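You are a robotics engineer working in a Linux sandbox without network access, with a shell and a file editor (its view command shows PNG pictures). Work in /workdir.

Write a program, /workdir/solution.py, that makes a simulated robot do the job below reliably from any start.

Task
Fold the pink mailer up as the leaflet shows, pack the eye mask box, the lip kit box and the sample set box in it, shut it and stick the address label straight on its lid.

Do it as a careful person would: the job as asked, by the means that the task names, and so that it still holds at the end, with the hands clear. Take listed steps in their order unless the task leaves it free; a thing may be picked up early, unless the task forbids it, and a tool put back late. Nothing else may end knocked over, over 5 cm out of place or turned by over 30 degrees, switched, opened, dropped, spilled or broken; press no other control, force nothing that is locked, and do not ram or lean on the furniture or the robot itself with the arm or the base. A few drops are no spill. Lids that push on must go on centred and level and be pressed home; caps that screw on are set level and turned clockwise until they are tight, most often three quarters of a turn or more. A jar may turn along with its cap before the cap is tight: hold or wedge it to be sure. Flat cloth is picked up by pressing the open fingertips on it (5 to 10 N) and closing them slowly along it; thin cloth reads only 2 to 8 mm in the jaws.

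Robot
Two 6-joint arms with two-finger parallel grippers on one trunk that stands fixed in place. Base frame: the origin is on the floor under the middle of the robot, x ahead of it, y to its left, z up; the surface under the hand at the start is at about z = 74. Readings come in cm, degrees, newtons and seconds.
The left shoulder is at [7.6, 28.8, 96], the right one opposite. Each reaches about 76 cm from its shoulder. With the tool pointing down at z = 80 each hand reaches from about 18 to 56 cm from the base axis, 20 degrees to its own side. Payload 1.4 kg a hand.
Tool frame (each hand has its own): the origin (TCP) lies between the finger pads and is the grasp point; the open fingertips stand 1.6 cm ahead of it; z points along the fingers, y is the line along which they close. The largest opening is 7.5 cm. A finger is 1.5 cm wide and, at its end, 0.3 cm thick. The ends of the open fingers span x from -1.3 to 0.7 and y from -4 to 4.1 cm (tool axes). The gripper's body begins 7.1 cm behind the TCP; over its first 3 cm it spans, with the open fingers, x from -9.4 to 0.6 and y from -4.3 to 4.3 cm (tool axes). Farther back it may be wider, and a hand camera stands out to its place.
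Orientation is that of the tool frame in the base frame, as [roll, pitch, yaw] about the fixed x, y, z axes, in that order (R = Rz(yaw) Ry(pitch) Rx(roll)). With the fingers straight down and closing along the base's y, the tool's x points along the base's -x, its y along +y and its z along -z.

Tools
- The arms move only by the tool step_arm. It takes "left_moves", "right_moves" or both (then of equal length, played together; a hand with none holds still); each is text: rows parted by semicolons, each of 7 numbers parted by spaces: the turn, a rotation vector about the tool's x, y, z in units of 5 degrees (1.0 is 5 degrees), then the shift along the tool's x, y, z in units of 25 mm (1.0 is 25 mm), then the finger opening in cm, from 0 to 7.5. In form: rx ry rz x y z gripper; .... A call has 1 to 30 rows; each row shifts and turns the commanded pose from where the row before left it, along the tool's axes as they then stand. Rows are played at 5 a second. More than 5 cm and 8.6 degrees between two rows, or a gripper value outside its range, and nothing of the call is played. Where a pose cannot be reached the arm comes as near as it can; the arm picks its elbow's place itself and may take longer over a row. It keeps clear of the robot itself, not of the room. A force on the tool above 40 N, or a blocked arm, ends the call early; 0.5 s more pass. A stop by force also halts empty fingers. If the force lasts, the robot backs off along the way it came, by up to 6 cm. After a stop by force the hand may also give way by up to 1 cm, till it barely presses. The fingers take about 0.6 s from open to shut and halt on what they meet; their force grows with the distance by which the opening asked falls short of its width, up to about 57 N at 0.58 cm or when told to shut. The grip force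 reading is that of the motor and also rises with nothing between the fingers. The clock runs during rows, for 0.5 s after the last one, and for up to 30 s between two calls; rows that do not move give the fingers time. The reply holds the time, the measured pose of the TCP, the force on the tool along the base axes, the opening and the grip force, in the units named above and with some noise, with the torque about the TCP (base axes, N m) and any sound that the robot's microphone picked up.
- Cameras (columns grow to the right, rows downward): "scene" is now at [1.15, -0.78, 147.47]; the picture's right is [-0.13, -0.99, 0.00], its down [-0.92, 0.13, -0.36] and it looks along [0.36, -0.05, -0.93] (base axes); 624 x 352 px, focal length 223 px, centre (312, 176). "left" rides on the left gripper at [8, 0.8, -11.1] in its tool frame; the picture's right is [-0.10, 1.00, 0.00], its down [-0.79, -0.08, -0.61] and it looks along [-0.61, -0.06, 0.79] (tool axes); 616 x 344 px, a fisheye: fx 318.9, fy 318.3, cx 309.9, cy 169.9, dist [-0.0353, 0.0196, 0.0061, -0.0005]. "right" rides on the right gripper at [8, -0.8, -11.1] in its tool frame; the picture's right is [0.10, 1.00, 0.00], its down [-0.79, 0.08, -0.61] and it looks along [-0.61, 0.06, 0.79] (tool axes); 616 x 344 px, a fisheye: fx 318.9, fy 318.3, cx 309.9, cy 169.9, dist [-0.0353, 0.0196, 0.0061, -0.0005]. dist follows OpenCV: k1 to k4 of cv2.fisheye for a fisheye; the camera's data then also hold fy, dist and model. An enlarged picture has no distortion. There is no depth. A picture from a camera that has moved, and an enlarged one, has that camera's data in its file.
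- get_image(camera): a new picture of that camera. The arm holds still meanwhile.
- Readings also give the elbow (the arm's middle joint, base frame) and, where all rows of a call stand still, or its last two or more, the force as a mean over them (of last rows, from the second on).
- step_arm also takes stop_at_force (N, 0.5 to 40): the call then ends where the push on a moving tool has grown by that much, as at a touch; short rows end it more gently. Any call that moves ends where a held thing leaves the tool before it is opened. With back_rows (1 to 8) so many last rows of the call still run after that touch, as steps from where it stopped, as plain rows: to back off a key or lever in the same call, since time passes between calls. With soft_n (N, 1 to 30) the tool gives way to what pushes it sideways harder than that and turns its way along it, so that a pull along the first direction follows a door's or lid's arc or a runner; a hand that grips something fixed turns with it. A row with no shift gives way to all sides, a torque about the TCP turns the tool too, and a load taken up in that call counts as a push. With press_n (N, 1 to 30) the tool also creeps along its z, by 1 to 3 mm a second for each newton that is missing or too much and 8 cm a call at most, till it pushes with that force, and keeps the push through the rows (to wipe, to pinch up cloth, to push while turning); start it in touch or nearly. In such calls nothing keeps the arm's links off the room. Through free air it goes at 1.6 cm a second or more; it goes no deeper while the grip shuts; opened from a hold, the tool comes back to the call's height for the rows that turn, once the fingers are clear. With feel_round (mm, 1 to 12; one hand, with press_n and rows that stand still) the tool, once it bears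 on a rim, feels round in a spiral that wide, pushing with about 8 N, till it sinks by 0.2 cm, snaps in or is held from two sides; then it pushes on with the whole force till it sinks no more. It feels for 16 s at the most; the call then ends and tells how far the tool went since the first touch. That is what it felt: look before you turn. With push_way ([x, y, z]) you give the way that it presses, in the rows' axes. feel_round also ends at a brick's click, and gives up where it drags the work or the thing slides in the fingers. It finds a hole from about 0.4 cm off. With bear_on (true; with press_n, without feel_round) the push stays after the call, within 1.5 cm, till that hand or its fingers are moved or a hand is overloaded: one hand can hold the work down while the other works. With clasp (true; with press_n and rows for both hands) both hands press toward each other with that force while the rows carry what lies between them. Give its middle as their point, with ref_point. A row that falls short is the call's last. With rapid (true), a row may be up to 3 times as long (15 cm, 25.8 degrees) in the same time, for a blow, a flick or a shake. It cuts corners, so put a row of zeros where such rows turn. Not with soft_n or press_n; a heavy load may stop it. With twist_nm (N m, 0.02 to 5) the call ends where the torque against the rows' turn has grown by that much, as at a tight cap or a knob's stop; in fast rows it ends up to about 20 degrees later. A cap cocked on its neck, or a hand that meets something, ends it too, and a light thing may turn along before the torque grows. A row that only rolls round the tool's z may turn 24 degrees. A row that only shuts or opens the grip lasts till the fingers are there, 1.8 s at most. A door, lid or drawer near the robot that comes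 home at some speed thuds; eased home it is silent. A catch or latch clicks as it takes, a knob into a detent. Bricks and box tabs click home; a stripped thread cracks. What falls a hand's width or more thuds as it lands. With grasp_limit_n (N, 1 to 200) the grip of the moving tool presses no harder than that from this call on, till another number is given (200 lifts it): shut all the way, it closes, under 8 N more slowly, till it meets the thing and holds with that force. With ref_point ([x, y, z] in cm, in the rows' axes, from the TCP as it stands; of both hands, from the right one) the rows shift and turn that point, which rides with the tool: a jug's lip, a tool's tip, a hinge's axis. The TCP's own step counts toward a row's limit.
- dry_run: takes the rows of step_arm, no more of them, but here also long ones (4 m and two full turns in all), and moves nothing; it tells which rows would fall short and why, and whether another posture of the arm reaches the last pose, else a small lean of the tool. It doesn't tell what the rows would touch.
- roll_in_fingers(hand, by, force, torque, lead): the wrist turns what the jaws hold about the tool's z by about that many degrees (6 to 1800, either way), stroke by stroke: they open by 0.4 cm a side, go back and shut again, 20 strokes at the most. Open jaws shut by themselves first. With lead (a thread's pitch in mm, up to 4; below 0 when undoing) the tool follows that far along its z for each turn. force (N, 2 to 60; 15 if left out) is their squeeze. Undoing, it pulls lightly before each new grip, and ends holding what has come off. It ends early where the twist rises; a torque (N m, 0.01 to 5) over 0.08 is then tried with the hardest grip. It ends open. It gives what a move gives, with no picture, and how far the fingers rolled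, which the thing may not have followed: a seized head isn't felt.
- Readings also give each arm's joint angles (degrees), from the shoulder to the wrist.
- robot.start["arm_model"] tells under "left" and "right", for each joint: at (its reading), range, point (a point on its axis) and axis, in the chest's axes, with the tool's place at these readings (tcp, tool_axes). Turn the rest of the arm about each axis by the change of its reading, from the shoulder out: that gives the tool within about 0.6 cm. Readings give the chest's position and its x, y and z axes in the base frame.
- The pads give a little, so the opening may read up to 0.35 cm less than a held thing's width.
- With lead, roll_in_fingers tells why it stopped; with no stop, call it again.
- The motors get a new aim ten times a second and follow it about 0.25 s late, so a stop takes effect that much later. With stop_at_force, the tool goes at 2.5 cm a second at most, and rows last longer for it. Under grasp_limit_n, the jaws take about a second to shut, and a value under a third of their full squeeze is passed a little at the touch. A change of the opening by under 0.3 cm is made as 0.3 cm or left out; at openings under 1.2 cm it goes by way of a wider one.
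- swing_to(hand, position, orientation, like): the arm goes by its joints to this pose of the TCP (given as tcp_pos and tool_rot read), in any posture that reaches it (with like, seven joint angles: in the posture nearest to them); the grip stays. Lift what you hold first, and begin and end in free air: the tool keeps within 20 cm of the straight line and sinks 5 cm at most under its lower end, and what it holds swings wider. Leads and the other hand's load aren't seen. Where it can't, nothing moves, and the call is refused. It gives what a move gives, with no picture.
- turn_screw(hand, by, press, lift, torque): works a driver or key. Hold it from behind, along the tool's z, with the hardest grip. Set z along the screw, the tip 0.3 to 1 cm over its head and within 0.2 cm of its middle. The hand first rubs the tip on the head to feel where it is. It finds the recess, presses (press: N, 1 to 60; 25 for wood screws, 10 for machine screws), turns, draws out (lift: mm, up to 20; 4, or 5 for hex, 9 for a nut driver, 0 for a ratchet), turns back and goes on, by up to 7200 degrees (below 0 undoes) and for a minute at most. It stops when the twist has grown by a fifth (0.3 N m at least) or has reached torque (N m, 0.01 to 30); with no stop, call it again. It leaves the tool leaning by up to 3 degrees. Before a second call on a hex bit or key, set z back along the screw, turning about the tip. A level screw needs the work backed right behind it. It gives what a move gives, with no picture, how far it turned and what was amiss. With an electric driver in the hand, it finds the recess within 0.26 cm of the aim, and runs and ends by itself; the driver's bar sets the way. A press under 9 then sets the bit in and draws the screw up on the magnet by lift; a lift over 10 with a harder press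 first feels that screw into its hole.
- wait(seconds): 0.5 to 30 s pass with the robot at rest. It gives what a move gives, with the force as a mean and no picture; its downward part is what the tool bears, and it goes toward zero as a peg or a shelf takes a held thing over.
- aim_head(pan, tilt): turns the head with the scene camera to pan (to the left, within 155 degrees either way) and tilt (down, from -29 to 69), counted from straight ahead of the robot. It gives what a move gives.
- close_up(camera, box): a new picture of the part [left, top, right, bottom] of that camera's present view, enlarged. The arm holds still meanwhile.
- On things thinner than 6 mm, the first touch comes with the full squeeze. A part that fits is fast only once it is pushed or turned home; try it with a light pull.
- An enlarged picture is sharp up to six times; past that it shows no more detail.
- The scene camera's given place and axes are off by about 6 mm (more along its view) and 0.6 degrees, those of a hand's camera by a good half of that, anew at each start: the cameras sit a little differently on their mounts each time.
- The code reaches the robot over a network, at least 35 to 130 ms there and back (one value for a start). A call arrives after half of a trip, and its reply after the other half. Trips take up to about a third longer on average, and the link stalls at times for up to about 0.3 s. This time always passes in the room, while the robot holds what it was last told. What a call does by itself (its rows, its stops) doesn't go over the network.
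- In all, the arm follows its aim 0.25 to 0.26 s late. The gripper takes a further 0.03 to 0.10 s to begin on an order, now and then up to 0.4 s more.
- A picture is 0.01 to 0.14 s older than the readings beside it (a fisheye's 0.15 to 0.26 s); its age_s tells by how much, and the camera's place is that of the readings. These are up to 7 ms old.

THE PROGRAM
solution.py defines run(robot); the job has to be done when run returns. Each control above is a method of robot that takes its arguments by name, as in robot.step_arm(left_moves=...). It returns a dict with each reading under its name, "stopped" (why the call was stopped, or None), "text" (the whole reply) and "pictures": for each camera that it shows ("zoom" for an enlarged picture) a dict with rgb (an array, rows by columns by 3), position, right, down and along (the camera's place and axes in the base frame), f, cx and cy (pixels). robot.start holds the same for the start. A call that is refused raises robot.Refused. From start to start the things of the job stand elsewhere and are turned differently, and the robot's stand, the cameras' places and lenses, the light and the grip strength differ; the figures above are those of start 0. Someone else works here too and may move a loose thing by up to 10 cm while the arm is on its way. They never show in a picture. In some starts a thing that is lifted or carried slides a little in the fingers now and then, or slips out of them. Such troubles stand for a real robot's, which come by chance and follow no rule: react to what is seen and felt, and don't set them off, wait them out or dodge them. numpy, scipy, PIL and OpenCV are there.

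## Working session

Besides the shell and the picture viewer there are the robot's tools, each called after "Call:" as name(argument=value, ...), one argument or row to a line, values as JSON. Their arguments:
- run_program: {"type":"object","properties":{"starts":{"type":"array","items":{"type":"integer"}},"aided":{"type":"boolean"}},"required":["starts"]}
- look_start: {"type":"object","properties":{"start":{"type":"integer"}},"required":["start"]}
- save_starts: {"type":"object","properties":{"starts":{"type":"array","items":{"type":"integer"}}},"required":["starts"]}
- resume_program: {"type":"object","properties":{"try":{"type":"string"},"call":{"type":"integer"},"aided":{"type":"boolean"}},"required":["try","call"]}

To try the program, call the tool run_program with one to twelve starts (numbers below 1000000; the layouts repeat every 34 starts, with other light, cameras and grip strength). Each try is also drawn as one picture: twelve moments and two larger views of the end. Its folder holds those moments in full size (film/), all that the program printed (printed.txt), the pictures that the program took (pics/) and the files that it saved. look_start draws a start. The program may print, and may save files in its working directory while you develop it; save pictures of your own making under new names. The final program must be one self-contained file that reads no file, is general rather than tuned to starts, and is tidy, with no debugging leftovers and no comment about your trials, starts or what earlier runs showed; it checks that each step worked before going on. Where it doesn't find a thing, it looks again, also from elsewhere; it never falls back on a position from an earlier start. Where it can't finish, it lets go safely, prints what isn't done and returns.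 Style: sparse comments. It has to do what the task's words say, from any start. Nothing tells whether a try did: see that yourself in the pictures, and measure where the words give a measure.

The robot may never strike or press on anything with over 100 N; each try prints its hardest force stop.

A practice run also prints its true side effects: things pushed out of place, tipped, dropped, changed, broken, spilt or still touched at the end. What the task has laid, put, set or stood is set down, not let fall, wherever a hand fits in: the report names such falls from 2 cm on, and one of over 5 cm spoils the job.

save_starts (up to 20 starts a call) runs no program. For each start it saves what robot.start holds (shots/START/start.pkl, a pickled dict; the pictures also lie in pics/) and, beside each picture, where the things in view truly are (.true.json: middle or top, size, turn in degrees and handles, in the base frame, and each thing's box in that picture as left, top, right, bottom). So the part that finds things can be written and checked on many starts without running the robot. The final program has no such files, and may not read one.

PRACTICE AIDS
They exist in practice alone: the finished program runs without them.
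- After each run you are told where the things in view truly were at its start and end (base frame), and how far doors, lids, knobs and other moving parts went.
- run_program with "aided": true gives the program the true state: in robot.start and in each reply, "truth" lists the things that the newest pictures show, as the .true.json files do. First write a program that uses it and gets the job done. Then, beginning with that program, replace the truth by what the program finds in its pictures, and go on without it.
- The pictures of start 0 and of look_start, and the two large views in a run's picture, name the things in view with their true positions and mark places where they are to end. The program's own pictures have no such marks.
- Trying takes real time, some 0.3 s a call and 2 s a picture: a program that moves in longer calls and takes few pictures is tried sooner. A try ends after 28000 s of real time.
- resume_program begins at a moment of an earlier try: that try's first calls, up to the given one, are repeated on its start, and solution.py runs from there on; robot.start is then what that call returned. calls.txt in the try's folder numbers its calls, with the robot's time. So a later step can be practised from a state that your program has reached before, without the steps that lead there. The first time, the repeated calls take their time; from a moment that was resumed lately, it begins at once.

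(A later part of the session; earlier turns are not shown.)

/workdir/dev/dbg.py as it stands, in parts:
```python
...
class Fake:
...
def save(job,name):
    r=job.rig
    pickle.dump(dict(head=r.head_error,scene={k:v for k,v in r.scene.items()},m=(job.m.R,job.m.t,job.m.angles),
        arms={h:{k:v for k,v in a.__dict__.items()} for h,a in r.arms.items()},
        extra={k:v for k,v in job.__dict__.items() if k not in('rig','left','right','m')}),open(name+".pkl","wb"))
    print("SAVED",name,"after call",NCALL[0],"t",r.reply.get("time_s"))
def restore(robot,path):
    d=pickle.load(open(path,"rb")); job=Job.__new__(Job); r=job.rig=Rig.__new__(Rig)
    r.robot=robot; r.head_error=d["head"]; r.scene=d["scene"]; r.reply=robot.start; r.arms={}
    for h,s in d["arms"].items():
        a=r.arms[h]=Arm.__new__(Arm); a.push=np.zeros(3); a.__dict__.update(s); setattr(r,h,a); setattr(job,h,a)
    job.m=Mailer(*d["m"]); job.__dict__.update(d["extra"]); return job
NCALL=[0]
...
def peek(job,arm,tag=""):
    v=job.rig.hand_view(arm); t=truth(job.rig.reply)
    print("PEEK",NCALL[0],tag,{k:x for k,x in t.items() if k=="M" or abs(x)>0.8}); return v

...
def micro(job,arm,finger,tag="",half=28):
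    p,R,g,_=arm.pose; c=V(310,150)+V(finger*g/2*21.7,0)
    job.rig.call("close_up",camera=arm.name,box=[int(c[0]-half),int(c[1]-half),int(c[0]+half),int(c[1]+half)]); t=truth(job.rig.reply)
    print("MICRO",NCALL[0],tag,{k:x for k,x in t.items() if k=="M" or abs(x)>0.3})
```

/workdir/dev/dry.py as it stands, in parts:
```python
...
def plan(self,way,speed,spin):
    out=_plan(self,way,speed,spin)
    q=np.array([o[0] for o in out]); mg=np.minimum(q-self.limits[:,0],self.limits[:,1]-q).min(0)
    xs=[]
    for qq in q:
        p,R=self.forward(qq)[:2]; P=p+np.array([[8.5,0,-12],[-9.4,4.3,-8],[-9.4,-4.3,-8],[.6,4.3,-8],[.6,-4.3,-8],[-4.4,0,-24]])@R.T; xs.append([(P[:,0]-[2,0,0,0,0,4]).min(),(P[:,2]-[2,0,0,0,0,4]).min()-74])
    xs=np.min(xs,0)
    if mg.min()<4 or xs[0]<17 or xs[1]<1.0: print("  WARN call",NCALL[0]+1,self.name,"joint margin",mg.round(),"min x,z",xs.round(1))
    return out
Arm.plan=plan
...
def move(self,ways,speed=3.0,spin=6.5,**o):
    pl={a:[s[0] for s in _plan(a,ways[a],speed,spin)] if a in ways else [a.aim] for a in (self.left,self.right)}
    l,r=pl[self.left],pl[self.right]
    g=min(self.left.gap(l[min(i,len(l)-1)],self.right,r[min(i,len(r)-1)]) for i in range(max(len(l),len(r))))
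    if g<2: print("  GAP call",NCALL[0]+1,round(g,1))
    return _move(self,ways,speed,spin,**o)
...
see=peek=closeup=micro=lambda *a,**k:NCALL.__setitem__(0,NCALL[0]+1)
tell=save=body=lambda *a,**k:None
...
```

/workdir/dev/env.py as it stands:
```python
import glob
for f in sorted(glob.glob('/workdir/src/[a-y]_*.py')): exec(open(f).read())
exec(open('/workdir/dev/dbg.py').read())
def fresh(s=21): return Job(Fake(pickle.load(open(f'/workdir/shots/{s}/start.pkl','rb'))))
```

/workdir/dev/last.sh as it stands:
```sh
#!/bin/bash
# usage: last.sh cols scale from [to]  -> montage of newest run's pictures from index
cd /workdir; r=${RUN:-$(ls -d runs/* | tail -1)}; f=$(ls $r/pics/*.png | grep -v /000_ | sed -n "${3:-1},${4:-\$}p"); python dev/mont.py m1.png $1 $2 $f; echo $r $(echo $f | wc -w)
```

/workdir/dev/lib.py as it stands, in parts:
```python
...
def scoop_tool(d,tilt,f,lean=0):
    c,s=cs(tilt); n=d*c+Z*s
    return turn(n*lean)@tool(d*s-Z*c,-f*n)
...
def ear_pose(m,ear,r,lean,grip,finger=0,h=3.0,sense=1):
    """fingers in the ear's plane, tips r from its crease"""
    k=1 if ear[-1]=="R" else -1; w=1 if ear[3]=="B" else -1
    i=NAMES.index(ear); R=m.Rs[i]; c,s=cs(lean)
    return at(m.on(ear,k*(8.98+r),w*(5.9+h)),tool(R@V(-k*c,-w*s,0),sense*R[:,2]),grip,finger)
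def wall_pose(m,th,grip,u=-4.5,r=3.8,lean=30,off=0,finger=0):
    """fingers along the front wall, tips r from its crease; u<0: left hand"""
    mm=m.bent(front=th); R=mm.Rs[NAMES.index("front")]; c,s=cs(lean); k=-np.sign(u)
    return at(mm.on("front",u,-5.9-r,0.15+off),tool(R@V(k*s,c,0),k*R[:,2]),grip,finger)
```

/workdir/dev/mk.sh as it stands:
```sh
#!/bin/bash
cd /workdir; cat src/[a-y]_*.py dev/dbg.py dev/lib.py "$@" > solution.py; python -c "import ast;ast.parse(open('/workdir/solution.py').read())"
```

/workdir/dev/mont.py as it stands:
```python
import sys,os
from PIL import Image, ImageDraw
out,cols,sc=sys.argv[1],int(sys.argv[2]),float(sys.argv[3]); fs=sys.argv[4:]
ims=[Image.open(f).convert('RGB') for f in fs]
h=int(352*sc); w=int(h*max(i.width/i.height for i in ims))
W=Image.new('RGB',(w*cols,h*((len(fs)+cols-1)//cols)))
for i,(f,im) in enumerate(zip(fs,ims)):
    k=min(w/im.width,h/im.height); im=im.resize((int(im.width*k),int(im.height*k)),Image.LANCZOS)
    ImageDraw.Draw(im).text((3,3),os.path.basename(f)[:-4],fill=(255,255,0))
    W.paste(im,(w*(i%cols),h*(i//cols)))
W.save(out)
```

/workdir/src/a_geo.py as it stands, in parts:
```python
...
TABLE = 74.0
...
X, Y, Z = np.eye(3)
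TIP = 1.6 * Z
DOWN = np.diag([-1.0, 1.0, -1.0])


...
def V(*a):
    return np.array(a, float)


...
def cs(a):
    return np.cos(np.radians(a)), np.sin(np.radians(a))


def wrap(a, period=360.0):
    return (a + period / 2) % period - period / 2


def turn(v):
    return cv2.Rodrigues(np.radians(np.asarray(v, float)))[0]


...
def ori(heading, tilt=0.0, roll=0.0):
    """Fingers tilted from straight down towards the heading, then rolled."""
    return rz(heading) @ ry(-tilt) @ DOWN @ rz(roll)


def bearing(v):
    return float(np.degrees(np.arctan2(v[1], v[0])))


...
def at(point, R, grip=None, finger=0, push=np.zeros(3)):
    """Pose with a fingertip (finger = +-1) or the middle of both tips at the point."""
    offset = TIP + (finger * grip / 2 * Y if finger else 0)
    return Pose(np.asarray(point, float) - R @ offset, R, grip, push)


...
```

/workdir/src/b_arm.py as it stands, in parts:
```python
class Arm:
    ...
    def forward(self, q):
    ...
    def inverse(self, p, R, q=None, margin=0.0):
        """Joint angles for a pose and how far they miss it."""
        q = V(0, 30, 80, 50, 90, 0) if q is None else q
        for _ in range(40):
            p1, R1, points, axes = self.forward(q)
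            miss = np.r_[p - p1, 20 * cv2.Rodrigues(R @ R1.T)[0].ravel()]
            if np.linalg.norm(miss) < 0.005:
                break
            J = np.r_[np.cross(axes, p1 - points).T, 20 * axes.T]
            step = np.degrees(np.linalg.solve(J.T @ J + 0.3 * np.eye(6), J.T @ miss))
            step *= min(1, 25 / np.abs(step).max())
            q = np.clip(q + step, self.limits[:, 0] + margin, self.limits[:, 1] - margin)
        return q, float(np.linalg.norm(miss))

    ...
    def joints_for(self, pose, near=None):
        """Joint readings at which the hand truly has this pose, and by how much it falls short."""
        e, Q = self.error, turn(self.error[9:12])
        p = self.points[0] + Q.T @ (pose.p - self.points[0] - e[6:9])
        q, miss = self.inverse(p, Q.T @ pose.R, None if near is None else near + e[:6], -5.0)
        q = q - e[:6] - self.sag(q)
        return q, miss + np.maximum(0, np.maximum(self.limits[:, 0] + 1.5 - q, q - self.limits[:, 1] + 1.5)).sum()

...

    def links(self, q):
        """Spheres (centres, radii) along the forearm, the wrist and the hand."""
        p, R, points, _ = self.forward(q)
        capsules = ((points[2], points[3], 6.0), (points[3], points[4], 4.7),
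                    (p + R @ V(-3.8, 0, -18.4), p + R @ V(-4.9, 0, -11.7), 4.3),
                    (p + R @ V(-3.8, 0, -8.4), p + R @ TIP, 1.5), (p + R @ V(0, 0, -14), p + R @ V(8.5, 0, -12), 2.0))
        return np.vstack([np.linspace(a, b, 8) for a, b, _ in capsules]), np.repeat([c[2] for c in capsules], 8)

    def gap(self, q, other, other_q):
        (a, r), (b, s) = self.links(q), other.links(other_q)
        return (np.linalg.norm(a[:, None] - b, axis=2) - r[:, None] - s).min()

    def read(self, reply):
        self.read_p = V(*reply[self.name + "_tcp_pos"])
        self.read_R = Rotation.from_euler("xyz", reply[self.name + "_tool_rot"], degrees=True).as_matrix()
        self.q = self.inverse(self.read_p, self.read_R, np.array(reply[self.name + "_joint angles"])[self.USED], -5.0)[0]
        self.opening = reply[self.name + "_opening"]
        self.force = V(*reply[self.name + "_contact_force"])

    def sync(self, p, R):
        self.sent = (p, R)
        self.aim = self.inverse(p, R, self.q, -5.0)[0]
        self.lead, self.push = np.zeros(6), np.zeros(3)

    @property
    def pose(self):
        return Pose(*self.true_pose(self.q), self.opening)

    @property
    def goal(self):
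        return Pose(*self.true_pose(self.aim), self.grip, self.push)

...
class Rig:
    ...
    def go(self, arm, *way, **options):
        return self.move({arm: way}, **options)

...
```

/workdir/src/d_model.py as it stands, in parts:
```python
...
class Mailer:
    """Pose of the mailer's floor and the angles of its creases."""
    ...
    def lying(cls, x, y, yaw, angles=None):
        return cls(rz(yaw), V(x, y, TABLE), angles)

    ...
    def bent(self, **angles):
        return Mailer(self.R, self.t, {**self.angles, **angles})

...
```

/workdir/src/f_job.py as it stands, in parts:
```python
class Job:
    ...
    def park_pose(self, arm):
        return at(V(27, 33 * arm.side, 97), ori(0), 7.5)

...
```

```bash
cd /workdir
python - <<'E'
s=open('src/b_arm.py').read()
a=s.index("    def links(self, q):"); b=s.index("    def read(self, reply):")
s=s[:a]+'''    def links(self, q):
        """Spheres (centres, radii) along the forearm, the wrist, the hand, its fingers and its camera."""
        p, R, points, _ = self.forward(q)
        hand = p + V((-3.8, 0, -18.4), (-4.4, 0, -9), (-3, 0, -5), TIP, (0, 0, -14), (8.5, 0, -12)) @ R.T
        ends = ((points[2], 6.0, points[3], 6.0), (points[3], 4.7, points[4], 4.7), (hand[0], 4.3, hand[1], 5.3),
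                (hand[2], 3.0, hand[3], 0.0), (hand[4], 1.5, hand[5], 1.5))
        spheres = np.vstack([np.linspace(np.r_[a, r], np.r_[b, s], 7) for a, r, b, s in ends])
        return spheres[:, :3], spheres[:, 3]

    def gap(self, q, other, other_q):
        (a, r), (b, s) = self.links(q), other.links(other_q)
        return (np.linalg.norm(a[:, None] - b, axis=2) - r[:, None] - s).min()

    def room(self, q):
        """How far the arm stays from the trunk, the table and the ends of its joints' ranges."""
        centres, radii = self.links(q)
        beyond = np.abs(centres) - TRUNK
        trunk = np.linalg.norm(np.maximum(beyond, 0), axis=1) + np.minimum(beyond.max(1), 0) - radii
        table = (centres[:, 2] - radii - TABLE)[np.r_[0:21, 28:35]]
        return min(trunk.min(), table.min(), np.minimum(q - self.limits[:, 0], self.limits[:, 1] - q).min() / 3)

    def rate(self, poses):
        """The least room along the poses (below zero where they are out of reach), and the joints at each."""
        q, worst, joints = None, np.inf, []
        for pose in poses:
            q, miss = self.joints_for(pose, q)
            worst = min(worst, self.room(q) - miss)
            joints.append(q)
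        return worst, joints

'''+s[b:]
open('src/b_arm.py','w').write(s)
s=open('src/a_geo.py').read()
s=s.replace('''TIP = 1.6 * Z
''','''TIP = 1.6 * Z
TRUNK = np.array([16.4, 39.4, 87.5])
''')
open('src/a_geo.py','w').write(s)
s=open('dev/dry.py').read()
a=s.index("    xs=[]"); b=s.index("    return out")
s=s[:a]+'''    rm=[self.room(qq) for qq in q]
    if min(rm)<1.0: print("  WARN call",NCALL[0]+1,self.name,"room",round(min(rm),1),"step",np.argmin(rm),"/",len(rm),"joint margin",mg.round())
'''+s[b:]
open('dev/dry.py','w').write(s)
E
cat >> dev/lib.py <<'E'
def pitched(m,a,**ang):
    """front end raised by a about the back crease"""
    Q=turn(-a*m.R[:,0]); c=m(0,5.9,0); return Mailer(Q@m.R,c+Q@(m.t-c),{**m.angles,**ang})
E
cat > dev/t.py <<'E'
exec(open('/workdir/dev/env.py').read()); exec(open('/workdir/dev/lib.py').read())
job=restore(Fake(None),"/workdir/runs/021_start4/cal.pkl"); L,Rt=job.left,job.right
def ep(m,a,th,lean=28): return ear_pose(m.bent(earBR=a,back=th),"earBR",2.4,lean,0,0,h=3.2)
for yaw in (-90,-105,-120,-135):
  for x,y in ((34,0),(38,0),(42,0),(38,4),(42,4),(38,-4),(42,-4)):
    m=Mailer.lying(x,y,yaw)
    r1=[Rt.rate([ep(m,a,th)])[0] for a,th in ((40,0),(35,30),(20,60),(10,90),(3,115),(0,138),(20,40))]
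    mp=pitched(m,18); out=[]
    for lean in (10,30):
        way=[wall_pose(mp,50,5,lean=lean,r=3.8),wall_pose(m,85,0,lean=lean)]
        r,q=L.rate(way); out+=[r,L.gap(q[0],Rt,Rt.joints_for(ep(m,20,40))[0])]
    print(yaw,x,y,np.round(r1,1),np.round(out,1))
E
python dev/t.py
```

```text
-90 34 0 [-12.2   6.    3.4   0.5  -0.2  -3.4   4.6] [ 3.3 19.4  3.4 21.9]
-90 38 0 [-19.    6.    3.5   0.5  -0.2  -0.3   4.7] [ 7.  18.5  7.  22. ]
-90 42 0 [-5.4  6.1  3.5  0.6 -0.1 -0.3  4.7] [ 9.8 17.8  9.8 22.1]
-90 38 4 [-18.3   6.1   3.6   0.6  -0.1  -0.3   4.8] [ 6.9 20.1  6.9 21.9]
-90 42 4 [-5.1  6.2  3.6  0.6 -0.1 -0.2  4.8] [ 9.8 19.6  9.8 22.1]
-90 38 -4 [-20.1   5.9   3.3   0.4  -0.2  -0.3   4.5] [ 7.  16.6  7.  22. ]
-90 42 -4 [-6.2  6.   3.4  0.5 -0.2 -0.3  4.5] [ 9.9 15.7  9.8 22.1]
-105 34 0 [  1.2   5.9   3.6   0.6  -0.7 -36.2   4.8] [ 4.1 21.1  5.1 21.7]
-105 38 0 [  1.2   6.    3.6   0.6  -0.2 -19.7   4.8] [ 7.8 21.2  8.8 21.9]
-105 42 0 [ -0.1   6.    3.6   0.6  -0.2 -11.1   4.8] [ 9.8 21.4  9.8 22. ]
-105 38 4 [  1.3   6.    3.7   0.6  -0.2 -17.3   4.9] [ 7.8 21.2  8.7 21.9]
-105 42 4 [ 0.4  6.1  3.7  0.6 -0.2 -9.4  5. ] [ 9.7 21.3  9.7 22.1]
-105 38 -4 [  1.1   5.9   3.5   0.5  -0.2 -18.8   4.7] [ 7.9 21.4  8.8 21.9]
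-105 42 -4 [-7.4  6.   3.5  0.5 -0.2 -8.5  4.7] [ 9.9 21.5  9.8 22.1]
-120 34 0 [  1.2   5.9   3.8   0.2 -24.  -50.1   5. ] [ 5.5 21.   7.4 21.7]
-120 38 0 [  1.2   5.9   3.8   0.6 -11.7 -36.7   5. ] [ 9.3 21.2  9.8 21.9]
-120 42 0 [  1.3   6.    3.7   0.6  -0.2 -23.6   5. ] [ 9.8 21.3  9.7 22.1]
-120 38 4 [  1.3   6.    3.8   0.7  -6.9 -25.3   5.1] [ 9.3 21.1  8.3 21.9]
-120 42 4 [  1.4   6.    3.8   0.7  -0.2 -17.6   5.1] [ 9.7 21.3  7.2 22.1]
-120 38 -4 [  1.1   5.9   3.7   0.6 -12.7 -46.8   4.9] [ 9.4 21.2  9.8 21.9]
-120 42 -4 [  1.2   5.9   3.6   0.6  -0.2 -27.4   4.9] [ 9.8 21.4  9.8 22.1]
-135 34 0 [  1.2   1.   -1.5 -16.  -26.5 -27.6  -0.1] [ 7.5 21.1  4.4 21.9]
-135 38 0 [  1.3   5.1   2.6  -0.4 -15.8 -26.    4. ] [ 8.  21.2  3.1 22. ]
-135 42 0 [  1.3   5.9   3.9   0.7  -9.  -21.8   5.2] [ 6.7 21.4  2.  22.2]
-135 38 4 [  1.3   5.1   2.6  -0.2  -6.4 -16.9   4. ] [ 5.9 21.2 -0.4 22. ]
-135 42 4 [  1.4   6.    4.    0.7  -2.  -15.8   5.3] [ 4.7 21.4 -2.4 22.2]
-135 38 -4 [  1.2   5.1   2.6  -5.5 -29.6 -44.4   4. ] [ 9.8 21.2  5.5 22. ]
-135 42 -4 [  1.2   5.9   3.8   0.7 -14.3 -29.1   5.1] [ 8.5 21.4  4.3 22.2]
```

```bash
cd /workdir; cat > dev/t.py <<'E'
exec(open('/workdir/dev/env.py').read()); exec(open('/workdir/dev/lib.py').read())
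job=restore(Fake(None),"/workdir/runs/021_start4/cal.pkl"); L,Rt=job.left,job.right
print(Rt.limits.T)
def ep(m,a,th,lean=28): return ear_pose(m.bent(earBR=a,back=th),"earBR",2.4,lean,0,0,h=3.2)
for yaw,lean in ((-90,28),(-120,28),(-105,40),(-80,40)):
    m=Mailer.lying(40,0,yaw); print(yaw,lean)
    for a,th in ((40,0),(35,30),(20,60),(10,90),(3,115),(0,138)):
        r,q=Rt.rate([ep(m,a,th,lean)]); print("  ",th,round(r,1),q[0].round())
E
python dev/t.py
```

```text
[[-148.  -88.    2.  -88.    2. -118.]
 [ 173.  118.  175.   88.  178.  118.]]
-90 28
   0 -4.1 [  7.  85.  33.  80.  38. -15.]
   30 6.0 [  8.  66.  58.  57.  38. -19.]
   60 3.5 [  6.  49.  94.  22.  31. -37.]
   90 0.5 [  6.  40. 118.  -9.  28. -53.]
   115 -0.1 [  7.  39. 133. -36.  29. -68.]
   138 -0.3 [  8.  48. 144. -72.  31. -76.]
-120 28
   0 1.3 [-0. 59. 89. 36. 30. 17.]
   30 6.0 [  4.  37. 121.  -3.  43.  19.]
   60 3.7 [  7.  30. 142. -37.  47.   4.]
   90 0.6 [ 14.  31. 156. -66.  56. -15.]
   115 -4.9 [ 23.  42. 162. -90.  67. -34.]
   138 -27.9 [ 33.  60. 169. -95.  82. -50.]
-105 40
   0 -20.0 [  4. 105.  -4.  91.  35. -15.]
   30 5.6 [  6.  60.  71.  52.  41. -11.]
   60 6.3 [  8.  40. 107.  15.  42. -24.]
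   90 3.8 [ 12.  28. 133. -19.  49. -36.]
   115 2.7 [ 18.  29. 149. -50.  59. -49.]
   138 -4.6 [ 25.  46. 158. -90.  71. -60.]
-80 40
   0 -12.5 [ 12.  86.  29.  80.  46. -29.]
   30 -18.7 [ 12.  97.  -4.  91.  45. -35.]
   60 6.1 [ 11.  66.  53.  64.  39. -55.]
   90 3.7 [ 11.  45.  97.  23.  37. -70.]
   115 2.8 [ 11.  37. 121. -11.  37. -80.]
   138 1.9 [ 11.  42. 139. -53.  38. -85.]
```

```bash
cd /workdir; python - <<'E'
s=open('src/b_arm.py').read()
s=s.replace('''        q = V(0, 30, 80, 50, 90, 0) if q is None else q
        for _ in range(40):''','''        if q is None:
            heading = self.side * -bearing(p - 24 * R[:, 2] - self.points[0]) * self.side * -self.axes[0, 2] * -1
            q = V(heading, 35, 110, 20, 90, 0)
        for _ in range(40):''')
s=s.replace("heading = self.side * -bearing(p - 24 * R[:, 2] - self.points[0]) * self.side * -self.axes[0, 2] * -1","heading = self.axes[0, 2] * bearing(p - 24 * R[:, 2] - self.points[0])")
s=s.replace("step *= min(1, 25 / np.abs(step).max())","step *= min(1, 20 / np.abs(step).max())")
s=s.replace("q = np.clip(q + step, self.limits[:, 0] + margin, self.limits[:, 1] - margin)","q = np.clip(q + step, self.limits[:, 0] + margin, self.limits[:, 1] - margin)\n            q[2] = max(q[2], 12)")
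open('src/b_arm.py','w').write(s)
E
cat > dev/t.py <<'E'
exec(open('/workdir/dev/env.py').read()); exec(open('/workdir/dev/lib.py').read())
job=restore(Fake(None),"/workdir/runs/021_start4/cal.pkl"); L,Rt=job.left,job.right
print(L.axes[0],Rt.axes[0])
def ep(m,a,th,lean=28): return ear_pose(m.bent(earBR=a,back=th),"earBR",2.4,lean,0,0,h=3.9)
for yaw in (-75,-90,-105,-120,-135):
  print(yaw,[[float(round(Rt.rate([ep(Mailer.lying(x,y,yaw),40,0)])[0],1)) for x in (28,32,36,40,44)] for y in (-5,5,15)])
print(Rt.rate([ep(job.m,40,0)]))
for yaw in (-75,-82,-90):
  print(yaw,[[float(round(Rt.rate([ep(Mailer.lying(x,y,yaw),a,th) for a,th in ((10,90),(3,115),(0,140))])[0],1)) for x in (32,36,40,44)] for y in (-5,0,5)])
E
python dev/t.py
```

```text
[ 0.  0. -1.] [0. 0. 1.]
-75 [[-11.2, -9.6, -6.8, -7.8, -10.1], [-3.3, -3.8, -5.7, -8.4, -11.6], [-2.9, -5.4, -8.0, -10.7, -13.3]]
-90 [[1.0, -8.5, -5.0, -4.5, -5.9], [1.3, -2.8, -0.9, -3.4, -6.4], [1.6, 0.6, -1.9, -4.4, -7.1]]
-105 [[1.0, 1.0, 1.1, -7.3, -1.3], [1.3, 1.3, 1.3, 1.4, -0.4], [1.5, 1.6, 1.6, 1.7, -0.5]]
-120 [[1.0, 1.0, 1.1, 1.1, 1.2], [1.3, 1.3, 1.3, 1.4, 1.4], [1.5, 1.5, 1.5, 1.6, 1.7]]
-135 [[0.2, 1.1, 1.1, 1.2, 1.2], [0.1, 1.3, 1.3, 1.3, 1.4], [0.2, 1.4, 1.5, 1.5, 1.5]]
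(np.float64(-10.123832728395316), [array([  1.46,  96.31,  11.25,  91.39,  40.72, -21.8 ])])
-75 [[-7.1, -6.7, -6.4, -6.2], [0.2, 0.2, 0.3, 0.3], [0.2, 0.2, 0.3, 0.4]]
-82 [[0.1, 0.1, 0.2, 0.2], [0.1, 0.1, 0.2, 0.3], [-1.0, 0.2, 0.2, 0.3]]
-90 [[-2.4, 0.1, 0.1, 0.1], [-16.0, -1.4, 0.1, 0.2], [-17.4, -6.6, 0.1, 0.2]]
```

```bash
cd /workdir; cat > dev/e.py <<'E'
def between(a,b,t): return Mailer.lying(*(a.t+t*(b.t-a.t))[:2],a.yaw+t*wrap(b.yaw-a.yaw))
def run(robot):
    job=restore(robot,"/workdir/runs/021_start4/cal.pkl"); NCALL[0]=18; rig=job.rig; m=job.m
    L,Rt=job.left,job.right; U,W=m.R[:,0],m.R[:,1]
    RH=ori(-30,12); P=m(-4,5,0.3); gh=7
    d=-U; f=-1; R=scoop_tool(d,8,f); E=m(14.42,8.8); g=4; H=E+5.44*d+0.15*Z
    def arc(a,tilt=8,r=5.44,F=6): c,s=cs(a); return at(H+r*(-c*d+s*Z),scoop_tool(d,tilt,f),g,f,F*d)
    rig.move({L:[at(P+8*Z,RH,gh),at(P+1*Z,RH,gh)],Rt:[at(E-1.5*d+8*Z,R,g,f),at(E-1.5*d+1.5*Z,R,g,f)]})
    rig.go(L,at(P,RH,gh),at(P,RH,gh,push=-16*Z),speed=0.7)
    rig.go(Rt,at(E-1.0*d+0.1*Z,R,g,f),at(E-1.0*d+0.1*Z,R,g,f,-1.5*Z),at(E+0.1*Z,R,g,f,-1*Z),at(E+0.1*Z,R,g,f,-1*Z+6*d),speed=0.7)
    rig.go(Rt,*[arc(a) for a in (4,8,12,16,20)]); tell(job,Rt,"lift",f); micro(job,Rt,f,half=40)
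    rig.go(Rt,arc(21,20),arc(22,32),arc(23,42)); tell(job,Rt,"tilt",f); micro(job,Rt,f,half=40)
    rig.go(Rt,arc(28,45,4,3),arc(42,45,2.4,0),speed=0.8); tell(job,Rt,"in",f); micro(job,Rt,f,half=60)
    def ep(mm,a,th,g=0,lean=34,f=0,h=3.6): return ear_pose(mm.bent(earBR=a,back=th),"earBR",2.4,lean,g,f,h=h)
    rig.go(Rt,*[ep(m,45,0,g,0,f,2.9) for g in (3,2,1)],*[ep(m,45,0,0,0,0,2.9)]*3); tell(job,Rt,"shut")
    rig.go(L,at(P+1*Z,RH,gh),at(P+10*Z,RH,gh),job.park_pose(L))
    m1=Mailer.lying(36,1,-113); m2=Mailer.lying(39,0,-88)
    rig.go(Rt,*[ep(between(m,m1,t),45,6,0,0,0,2.9) for t in np.linspace(0,1,6)],ep(m1,42,0,0,0,0,2.9),speed=2); job.m=m1
    rig.go(Rt,ep(m1,42,0,1.5,0,0,2.9),ep(m1,42,0,1.5,0,0,2.9),ep(m1,42,0,1.5),*[ep(m1,42,0)]*4); tell(job,Rt,"regrasp"); see(job); save(job,"ear")
    def sweep(th): return ep(between(m1,m2,np.clip((th-20)/70,0,1)),np.interp(th,(0,60,90,115),(42,22,10,0)),th)
    a0=0
    for a1 in (60,100,125,140):
        rig.go(Rt,*[sweep(th) for th in np.linspace(a0,a1,7)[1:]]); a0=a1; job.m=between(m1,m2,np.clip((a1-20)/70,0,1)); tell(job,Rt,a1); see(job)
    rig.go(Rt,*[ep(m2,np.interp(th,(40,100),(18,4)),th) for th in range(130,39,-10)]); see(job)
    mp=pitched(m2,18); A=wall_pose(mp,45,6,lean=25)
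    rig.go(L,A._replace(p=A.p-7*A.R[:,2]+8*Z),A._replace(p=A.p-7*A.R[:,2])); peek(job,L); save(job,"pitched")
E
dev/mk.sh dev/e.py; python dev/dry.py
```

```text
  WARN call 31 right room 0.8 step 7 / 12 joint margin [151.  51.  45.  30.  30.  76.]
  WARN call 39 right room 0.9 step 5 / 6 joint margin [158.  72.  26.  13.  34.  41.]
  WARN call 41 right room 0.6 step 1 / 20 joint margin [155.  38.  28.   7.  29.  45.]
dry ok 44
```

Call:
resume_program(
  try="021_start4",
  call=18,
  aided=true,
)

```text
start 4: the program ran to its end; ended at 75 s after 26 calls; force stops 0; side effects: none; picture: runs/033_start4/film.png
truly, at the start (base frame, cm): pink mailer middle [36.6, -5.0, 74.1], turned -91.0 degrees; eye mask box middle [46.0, -43.1, 74.8], turned -52.0 degrees; pink mailer inside top [37.0, -5.0, 74.3], turned -91.0 degrees; lip kit box middle [29.1, -38.5, 74.8], turned -45.0 degrees; sample set box middle [51.3, -26.4, 74.8], turned 76.0 degrees; address label middle [39.3, 32.5, 81.5], turned -111.0 degrees; pink mailer right inner wall middle [36.3, -24.4, 74.1], turned to 0.0 degrees (shut 90.0, open 0.0); label feeder middle [42.6, 31.2, 77.7], turned -111.0 degrees; pink mailer right wall top middle [36.4, -21.0, 74.1], turned to 0.0 degrees (shut 90.0, open 0.0); pink mailer right front ear middle [27.5, -16.5, 74.1], turned to -0.0 degrees (shut 90.0, open 0.0); pink mailer right outer wall middle [36.4, -17.5, 74.1], turned to -0.0 degrees (shut 90.0, open 0.0); pink mailer right back ear middle [45.4, -16.8, 74.1], turned to 0.0 degrees (shut 90.0, open 0.0); pink mailer front wall middle [27.6, -4.9, 74.1], turned to 0.0 degrees (shut 90.0, open 0.0); pink mailer left inner wall middle [37.0, 14.4, 74.1], turned to 0.0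 degrees (shut 90.0, open 0.0); mailer leaflet middle [63.4, 36.2, 87.3], turned -90.0 degrees; pink mailer left wall top middle [36.9, 11.0, 74.1], turned to 0.0 degrees (shut 90.0, open 0.0)
truly, at the end (base frame, cm): pink mailer middle [36.6, -5.0, 74.2], turned -91.0 degrees; eye mask box middle [46.0, -43.1, 74.8], turned -52.0 degrees; pink mailer inside top [37.0, -5.0, 74.3], turned -91.0 degrees; lip kit box middle [29.1, -38.5, 74.8], turned -45.0 degrees; sample set box middle [51.3, -26.4, 74.8], turned 76.0 degrees; address label middle [39.3, 32.5, 81.5], turned -111.0 degrees; pink mailer right back ear middle [45.4, -16.8, 74.2], turned to 0.1 degrees (shut 90.0, open 0.0); pink mailer back wall middle [45.7, -5.2, 74.1], turned to -0.0 degrees (shut 90.0, open 0.0); pink mailer right lid wing middle [54.5, -15.9, 74.1], turned to 0.0 degrees (shut 90.0, open 0.0); pink mailer lid middle [54.6, -5.3, 74.1], turned to 0.0 degrees (shut 90.0, open 0.0); pink mailer left front ear middle [27.9, 6.7, 74.2], turned to 0.0 degrees (shut 90.0, open 0.0); pink mailer right outer wall middle [36.4, -17.5, 74.2], turned to 0.0 degrees (shut 90.0, open 0.0); pink mailer right wall top middle [36.4, -21.0, 74.2], turned to -0.0 degrees (shut 90.0, open 0.0); pink mailer left outer wall middle [36.9, 7.5, 74.2], turned to 0.0 degrees (shut 90.0, open 0.0); pink mailer tuck flap middle [63.1, -5.5, 74.1], turned to -0.0 degrees (shut 90.0, open 0.0); pink mailer left wall top middle [36.9, 11.0, 74.2], turned to -0.0 degrees (shut 90.0, open 0.0)
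truly, parts that move: pink mailer right inner wall turns from 90 (shut) to 0 (open) degrees: 0 at the start, 0 to 0 on the way, -0 at the end; pink mailer right wall top turns from 90 (shut) to 0 (open) degrees: 0 at the start, 0 to 0 on the way, -0 at the end; pink mailer right front ear turns from 90 (shut) to 0 (open) degrees: -0 at the start, -0 to -0 on the way, -0 at the end; pink mailer right outer wall turns from 90 (shut) to 0 (open) degrees: -0 at the start, -0 to -0 on the way, 0 at the end; pink mailer right back ear turns from 90 (shut) to 0 (open) degrees: 0 at the start, 0 to 14.2 on the way, 0.1 at the end; pink mailer front wall turns from 90 (shut) to 0 (open) degrees: 0 at the start, 0 to 0 on the way, -0 at the end; pink mailer left inner wall turns from 90 (shut) to 0 (open) degrees: 0 at the start, 0 to 0 on the way, 0 at the end; pink mailer left wall top turns from 90 (shut) to 0 (open) degrees: 0 at the start, 0 to 0 on the way, -0 at the end
lift [22] right tip [13.89  8.62  1.69] goal [14.1   8.78  2.  ] F [ 6.4   0.23 -0.2 ] dq [ 0.05  0.3   0.32 -0.5  -0.78  0.1 ] open 4.09
MICRO 23  {'M': ([36.6, -5.0, 74.1], -91.0, 0), 'earBR': 14.2}
tilt [24] right tip [11.82  8.17  3.03] goal [13.99  8.78  2.27] F [-0.04 -2.8   0.8 ] dq [ 1.67  0.37 -0.32  0.75 -4.17  0.87] open 4.03
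MICRO 25  {'M': ([36.6, -5.0, 74.1], -91.0, 0)}
in [26] right tip [10.7   8.71  1.7 ] goal [10.77  8.78  1.75] F [ 0.67  1.51 -0.2 ] dq [ 0.03  0.01  0.21 -0.24 -0.22  0.15] open 4.03
MICRO 27  {'M': ([36.6, -5.0, 74.1], -91.0, 0)}
shut [28] right tip [10.58  8.64  1.95] goal [10.68  8.79  1.84] F [-0.77 -1.62  0.2 ] dq [ 0.14 -0.22  0.17  0.2  -0.09 -0.19] open 0.0
regrasp [31] right tip [10.64  9.48  1.95] goal [10.77  9.49  1.75] F [ 0.55 -1.29  0.1 ] dq [ 0.22  0.03 -0.62  0.76  0.06 -0.1 ] open 0.0
SEE 32  {'M': ([36.6, -5.0, 74.2], -91.0, 0)}
SAVED ear after call 32 t None
60 [33] right tip [11.06  6.83  3.54] goal [11.21  6.91  3.71] F [-0.9   2.59 -1.  ] dq [ 0.18  0.41 -0.15 -0.15 -0.14  0.26] open 0.0
SEE 34  {'M': ([36.6, -5.0, 74.2], -91.0, 0)}
100 [35] right tip [11.34  4.89  3.35] goal [11.37  5.02  3.64] F [ 0.94  1.27 -1.2 ] dq [ 0.07  0.43  0.11 -0.32 -0.01  0.16] open 0.0
SEE 36  {'M': ([36.6, -5.0, 74.2], -91.0, 0)}
125 [37] right tip [11.31  3.79  3.04] goal [11.38  3.83  3.09] F [0.71 0.18 1.1 ] dq [-0.01  0.08 -0.33  0.72 -0.37 -0.25] open 0.0
SEE 38  {'M': ([36.6, -5.0, 74.2], -91.0, 0)}
140 [39] right tip [11.33  2.96  2.37] goal [11.38  3.14  2.46] F [1.03 0.96 1.5 ] dq [ 0.01 -0.38  0.    1.18 -0.33 -0.27] open 0.0
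SEE 40  {'M': ([36.6, -5.0, 74.2], -91.0, 0)}
SEE 42  {'M': ([36.6, -5.0, 74.2], -91.0, 0)}
PEEK 44  {'M': ([36.6, -5.0, 74.2], -91.0, 0)}
SAVED pitched after call 44 t None
```

```bash
cd /workdir; r=$(ls -d runs/* | tail -1); head -12 $r/printed.txt; dev/last.sh 4 0.52
```

```text
lift [22] right tip [13.89  8.62  1.69] goal [14.1   8.78  2.  ] F [ 6.4   0.23 -0.2 ] dq [ 0.05  0.3   0.32 -0.5  -0.78  0.1 ] open 4.09
MICRO 23  {'M': ([36.6, -5.0, 74.1], -91.0, 0), 'earBR': 14.2}
tilt [24] right tip [11.82  8.17  3.03] goal [13.99  8.78  2.27] F [-0.04 -2.8   0.8 ] dq [ 1.67  0.37 -0.32  0.75 -4.17  0.87] open 4.03
MICRO 25  {'M': ([36.6, -5.0, 74.1], -91.0, 0)}
in [26] right tip [10.7   8.71  1.7 ] goal [10.77  8.78  1.75] F [ 0.67  1.51 -0.2 ] dq [ 0.03  0.01  0.21 -0.24 -0.22  0.15] open 4.03
MICRO 27  {'M': ([36.6, -5.0, 74.1], -91.0, 0)}
shut [28] right tip [10.58  8.64  1.95] goal [10.68  8.79  1.84] F [-0.77 -1.62  0.2 ] dq [ 0.14 -0.22  0.17  0.2  -0.09 -0.19] open 0.0
regrasp [31] right tip [10.64  9.48  1.95] goal [10.77  9.49  1.75] F [ 0.55 -1.29  0.1 ] dq [ 0.22  0.03 -0.62  0.76  0.06 -0.1 ] open 0.0
SEE 32  {'M': ([36.6, -5.0, 74.2], -91.0, 0)}
SAVED ear after call 32 t None
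60 [33] right tip [11.06  6.83  3.54] goal [11.21  6.91  3.71] F [-0.9   2.59 -1.  ] dq [ 0.18  0.41 -0.15 -0.15 -0.14  0.26] open 0.0
SEE 34  {'M': ([36.6, -5.0, 74.2], -91.0, 0)}
runs/033_start4 10
```

View /workdir/m1.png

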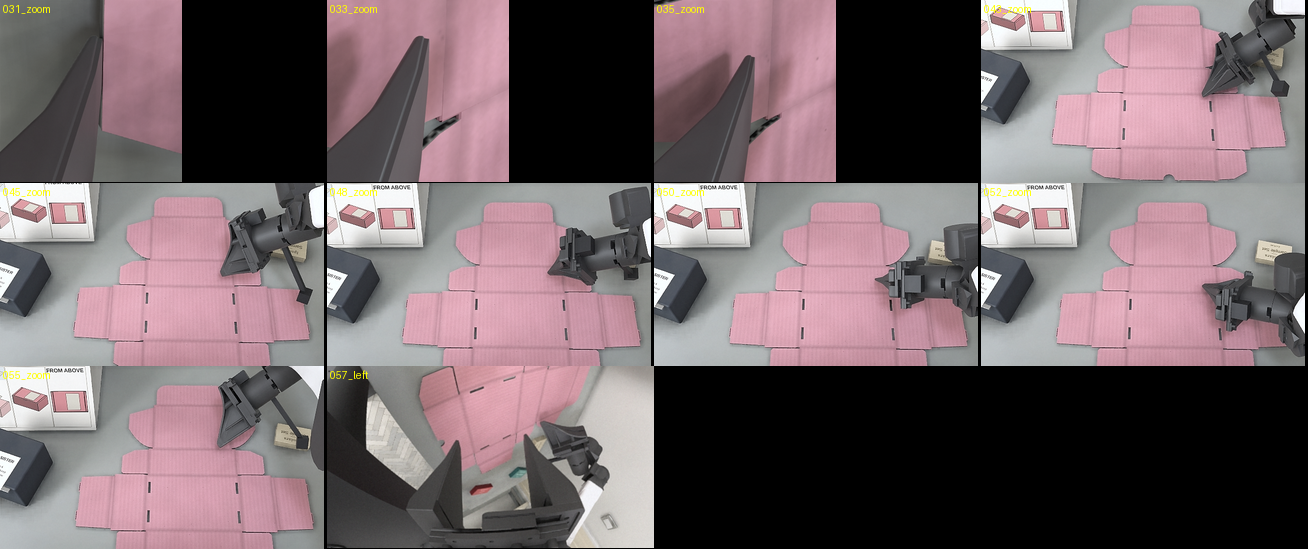

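```bash
cd /workdir
python - <<'E'
s=open('dev/e.py').read()
a=s.index("    rig.go(Rt,*[arc(a) for"); b=s.index("    def ep(")
s=s[:a]+'''    rig.go(Rt,*[arc(a) for a in range(4,57,4)]); tell(job,Rt,"lift",f); micro(job,Rt,f,half=40)
    rig.go(Rt,arc(45,8,6.2,0),arc(25,25,8,0),arc(3,42,7,0),speed=2); micro(job,Rt,f,half=60)
    rig.go(Rt,arc(4,42,4.5,0),arc(15,42,3.2,0),arc(42,45,2.4,0),speed=1); tell(job,Rt,"in",f); micro(job,Rt,f,half=60)
'''+s[b:]
s=s.replace("g,f,F*d)","g,f,F*(cs(a/2)[0]*d-cs(a/2)[1]*Z))")
s=s.replace('''tell(job,Rt,"shut")
''','''tell(job,Rt,"shut")
    if Rt.opening<0.1 and robot.__class__.__name__!="Dry": return
''')
open('dev/e.py','w').write(s)
E
dev/mk.sh dev/e.py; python dev/dry.py
```

```text
  WARN call 31 right room 0.8 step 7 / 12 joint margin [151.  51.  45.  30.  30.  76.]
  WARN call 39 right room 0.9 step 5 / 6 joint margin [158.  72.  26.  13.  34.  41.]
  WARN call 41 right room 0.6 step 1 / 20 joint margin [155.  38.  28.   7.  29.  45.]
dry ok 44
```

Call:
resume_program(
  try="021_start4",
  call=18,
  aided=true,
)

```text
start 4: the program ran to its end; ended at 78 s after 26 calls; force stops 0; side effects: parcel right back ear is still touched; parcel right dust is still touched; picture: runs/034_start4/film.png
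truly, at the start (base frame, cm): pink mailer middle [36.6, -5.0, 74.1], turned -91.0 degrees; eye mask box middle [46.0, -43.1, 74.8], turned -52.0 degrees; pink mailer inside top [37.0, -5.0, 74.3], turned -91.0 degrees; lip kit box middle [29.1, -38.5, 74.8], turned -45.0 degrees; sample set box middle [51.3, -26.4, 74.8], turned 76.0 degrees; address label middle [39.3, 32.5, 81.5], turned -111.0 degrees; pink mailer right inner wall middle [36.3, -24.4, 74.1], turned to 0.0 degrees (shut 90.0, open 0.0); label feeder middle [42.6, 31.2, 77.7], turned -111.0 degrees; pink mailer right wall top middle [36.4, -21.0, 74.1], turned to 0.0 degrees (shut 90.0, open 0.0); pink mailer right front ear middle [27.5, -16.5, 74.1], turned to -0.0 degrees (shut 90.0, open 0.0); pink mailer right outer wall middle [36.4, -17.5, 74.1], turned to -0.0 degrees (shut 90.0, open 0.0); pink mailer right back ear middle [45.4, -16.8, 74.1], turned to 0.0 degrees (shut 90.0, open 0.0); pink mailer front wall middle [27.6, -4.9, 74.1], turned to 0.0 degrees (shut 90.0, open 0.0); pink mailer left inner wall middle [37.0, 14.4, 74.1], turned to 0.0 degrees (shut 90.0, open 0.0); mailer leaflet middle [63.4, 36.2, 87.3], turned -90.0 degrees; pink mailer left wall top middle [36.9, 11.0, 74.1], turned to 0.0 degrees (shut 90.0, open 0.0)
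truly, at the end (base frame, cm): pink mailer middle [40.4, 0.5, 76.1], turned -84.0 degrees; eye mask box middle [46.0, -43.1, 74.8], turned -52.0 degrees; pink mailer inside top [40.9, 0.6, 76.1], turned -84.0 degrees; lip kit box middle [29.1, -38.5, 74.8], turned -45.0 degrees; sample set box middle [51.3, -26.4, 74.8], turned 76.0 degrees; address label middle [39.3, 32.5, 81.5], turned -111.0 degrees; pink mailer right back ear middle [49.0, -10.1, 77.2], turned to 19.5 degrees (shut 90.0, open 0.0); pink mailer right outer wall middle [41.7, -11.9, 76.2], turned to -2.0 degrees (shut 90.0, open 0.0); pink mailer right wall top middle [42.0, -15.4, 76.2], turned to 0.3 degrees (shut 90.0, open 0.0); pink mailer right inner wall middle [42.4, -18.8, 76.1], turned to 0.2 degrees (shut 90.0, open 0.0); pink mailer right lid wing middle [56.7, -8.2, 81.9], turned to -8.4 degrees (shut 90.0, open 0.0); pink mailer left front ear middle [30.8, 11.3, 78.6], turned to 1.4 degrees (shut 90.0, open 0.0); pink mailer front wall middle [31.9, -0.3, 78.8], turned to 1.3 degrees (shut 90.0, open 0.0); pink mailer back wall middle [48.5, 1.4, 76.4], turned to 56.7 degrees (shut 90.0, open 0.0); pink mailer right front ear middle [33.2, -11.8, 79.0], turned to 0.1 degrees (shut 90.0, open 0.0); pink mailer lid middle [55.4, 2.2, 81.9], turned to -2.4 degrees (shut 90.0, open 0.0)
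truly, parts that move: pink mailer right inner wall turns from 90 (shut) to 0 (open) degrees: 0 at the start, 0 to 0.2 on the way, 0.2 at the end; pink mailer right wall top turns from 90 (shut) to 0 (open) degrees: 0 at the start, 0 to 0.3 on the way, 0.3 at the end; pink mailer right front ear turns from 90 (shut) to 0 (open) degrees: -0 at the start, -0 to 0.1 on the way, 0.1 at the end; pink mailer right outer wall turns from 90 (shut) to 0 (open) degrees: -0 at the start, -3.7 to 0.2 on the way, -2 at the end; pink mailer right back ear turns from 90 (shut) to 0 (open) degrees: 0 at the start, 0 to 48 on the way, 19.5 at the end; pink mailer front wall turns from 90 (shut) to 0 (open) degrees: 0 at the start, 0 to 4.9 on the way, 1.3 at the end; pink mailer left inner wall turns from 90 (shut) to 0 (open) degrees: 0 at the start, 0 to 0 on the way, 0 at the end; pink mailer left wall top turns from 90 (shut) to 0 (open) degrees: 0 at the start, 0 to 0 on the way, -0 at the end
lift [22] right tip [12.29  8.69  4.3 ] goal [12.04  8.78  4.65] F [5.48 1.21 3.1 ] dq [ 0.07  0.46  0.05 -0.04  0.73 -0.05] open 4.06
MICRO 23  {'M': ([36.6, -5.0, 74.1], -91.0, 0), 'earBR': 48.0}
MICRO 25  {'M': ([36.6, -5.0, 74.1], -91.0, 0), 'earBR': 20.1}
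in [26] right tip [11.05  8.52  1.22] goal [10.77  8.78  1.75] F [ 1.85  2.34 -1.4 ] dq [-0.16  0.6   0.08  0.18  0.51 -0.26] open 4.03
MICRO 27  {'M': ([36.6, -5.0, 74.1], -91.0, 0), 'earBR': 35.6}
shut [28] right tip [10.67  8.59  1.82] goal [10.68  8.79  1.84] F [-1.24 -2.93  1.1 ] dq [ 0.08 -0.07  0.2   0.22  0.1  -0.16] open 0.2
regrasp [31] right tip [10.44  9.65  2.39] goal [10.77  9.49  1.75] F [ 0.51 -1.96  0.2 ] dq [ 0.13 -0.4  -0.57  0.68 -0.8  -0.17] open 0.2
SEE 32  {'M': ([38.3, 1.3, 74.5], -110.0, 1), 'earBR': 40.4, 'back': -0.9, 'lid': 1.7}
SAVED ear after call 32 t None
60 [33] right tip [10.86  6.07  3.89] goal [11.21  6.91  3.71] F [-0.05  2.32 -1.1 ] dq [ 0.11  0.46 -0.31  1.42 -1.89  1.73] open 0.2
SEE 34  {'M': ([38.2, 1.4, 74.8], -96.0, 6), 'earBR': 23.6, 'wingR': -5.2, 'back': 49.0, 'lid': -1.9, 'front': 4.9}
100 [35] right tip [10.96  4.61  3.78] goal [11.37  5.02  3.64] F [-0.12  2.21  0.5 ] dq [ 0.01  0.28 -0.1   0.11 -1.76  1.57] open 0.2
SEE 36  {'M': ([38.2, 0.4, 75.0], -81.0, 5), 'earBR': 13.9, 'wingR': -14.0, 'back': 92.8, 'lid': -2.1, 'front': 4.1}
125 [37] right tip [10.87  3.46  3.49] goal [11.38  3.83  3.09] F [0.63 0.78 2.4 ] dq [-0.14 -0.03 -0.18  0.04 -2.56  1.17] open 0.2
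SEE 38  {'M': ([37.6, 0.7, 75.1], -83.0, 4), 'earBR': 7.7, 'outerR': -3.7, 'wingR': -17.2, 'back': 122.5, 'lid': -4.0, 'front': 1.3}
140 [39] right tip [10.9   2.55  2.53] goal [11.38  3.14  2.46] F [0.91 0.17 1.7 ] dq [-0.28 -0.12 -0.2   0.92 -2.86  1.13] open 0.2
SEE 40  {'M': ([37.7, 1.3, 74.6], -88.0, 3), 'earBR': 1.7, 'outerR': -2.7, 'wingR': -22.3, 'back': 134.2, 'lid': -4.1, 'front': 3.0}
SEE 42  {'M': ([40.4, 0.6, 76.1], -84.0, 17), 'earBR': 19.5, 'outerR': -2.0, 'wingR': -8.4, 'back': 56.7, 'lid': -2.4, 'front': 1.3}
PEEK 44  {'M': ([40.4, 0.5, 76.1], -84.0, 17), 'earBR': 19.5, 'outerR': -2.0, 'wingR': -8.4, 'earFL': 1.4, 'front': 1.3, 'back': 56.7, 'lid': -2.4}
SAVED pitched after call 44 t None
```

```bash
cd /workdir; dev/last.sh 4 0.52
```

```text
runs/034_start4 10
```

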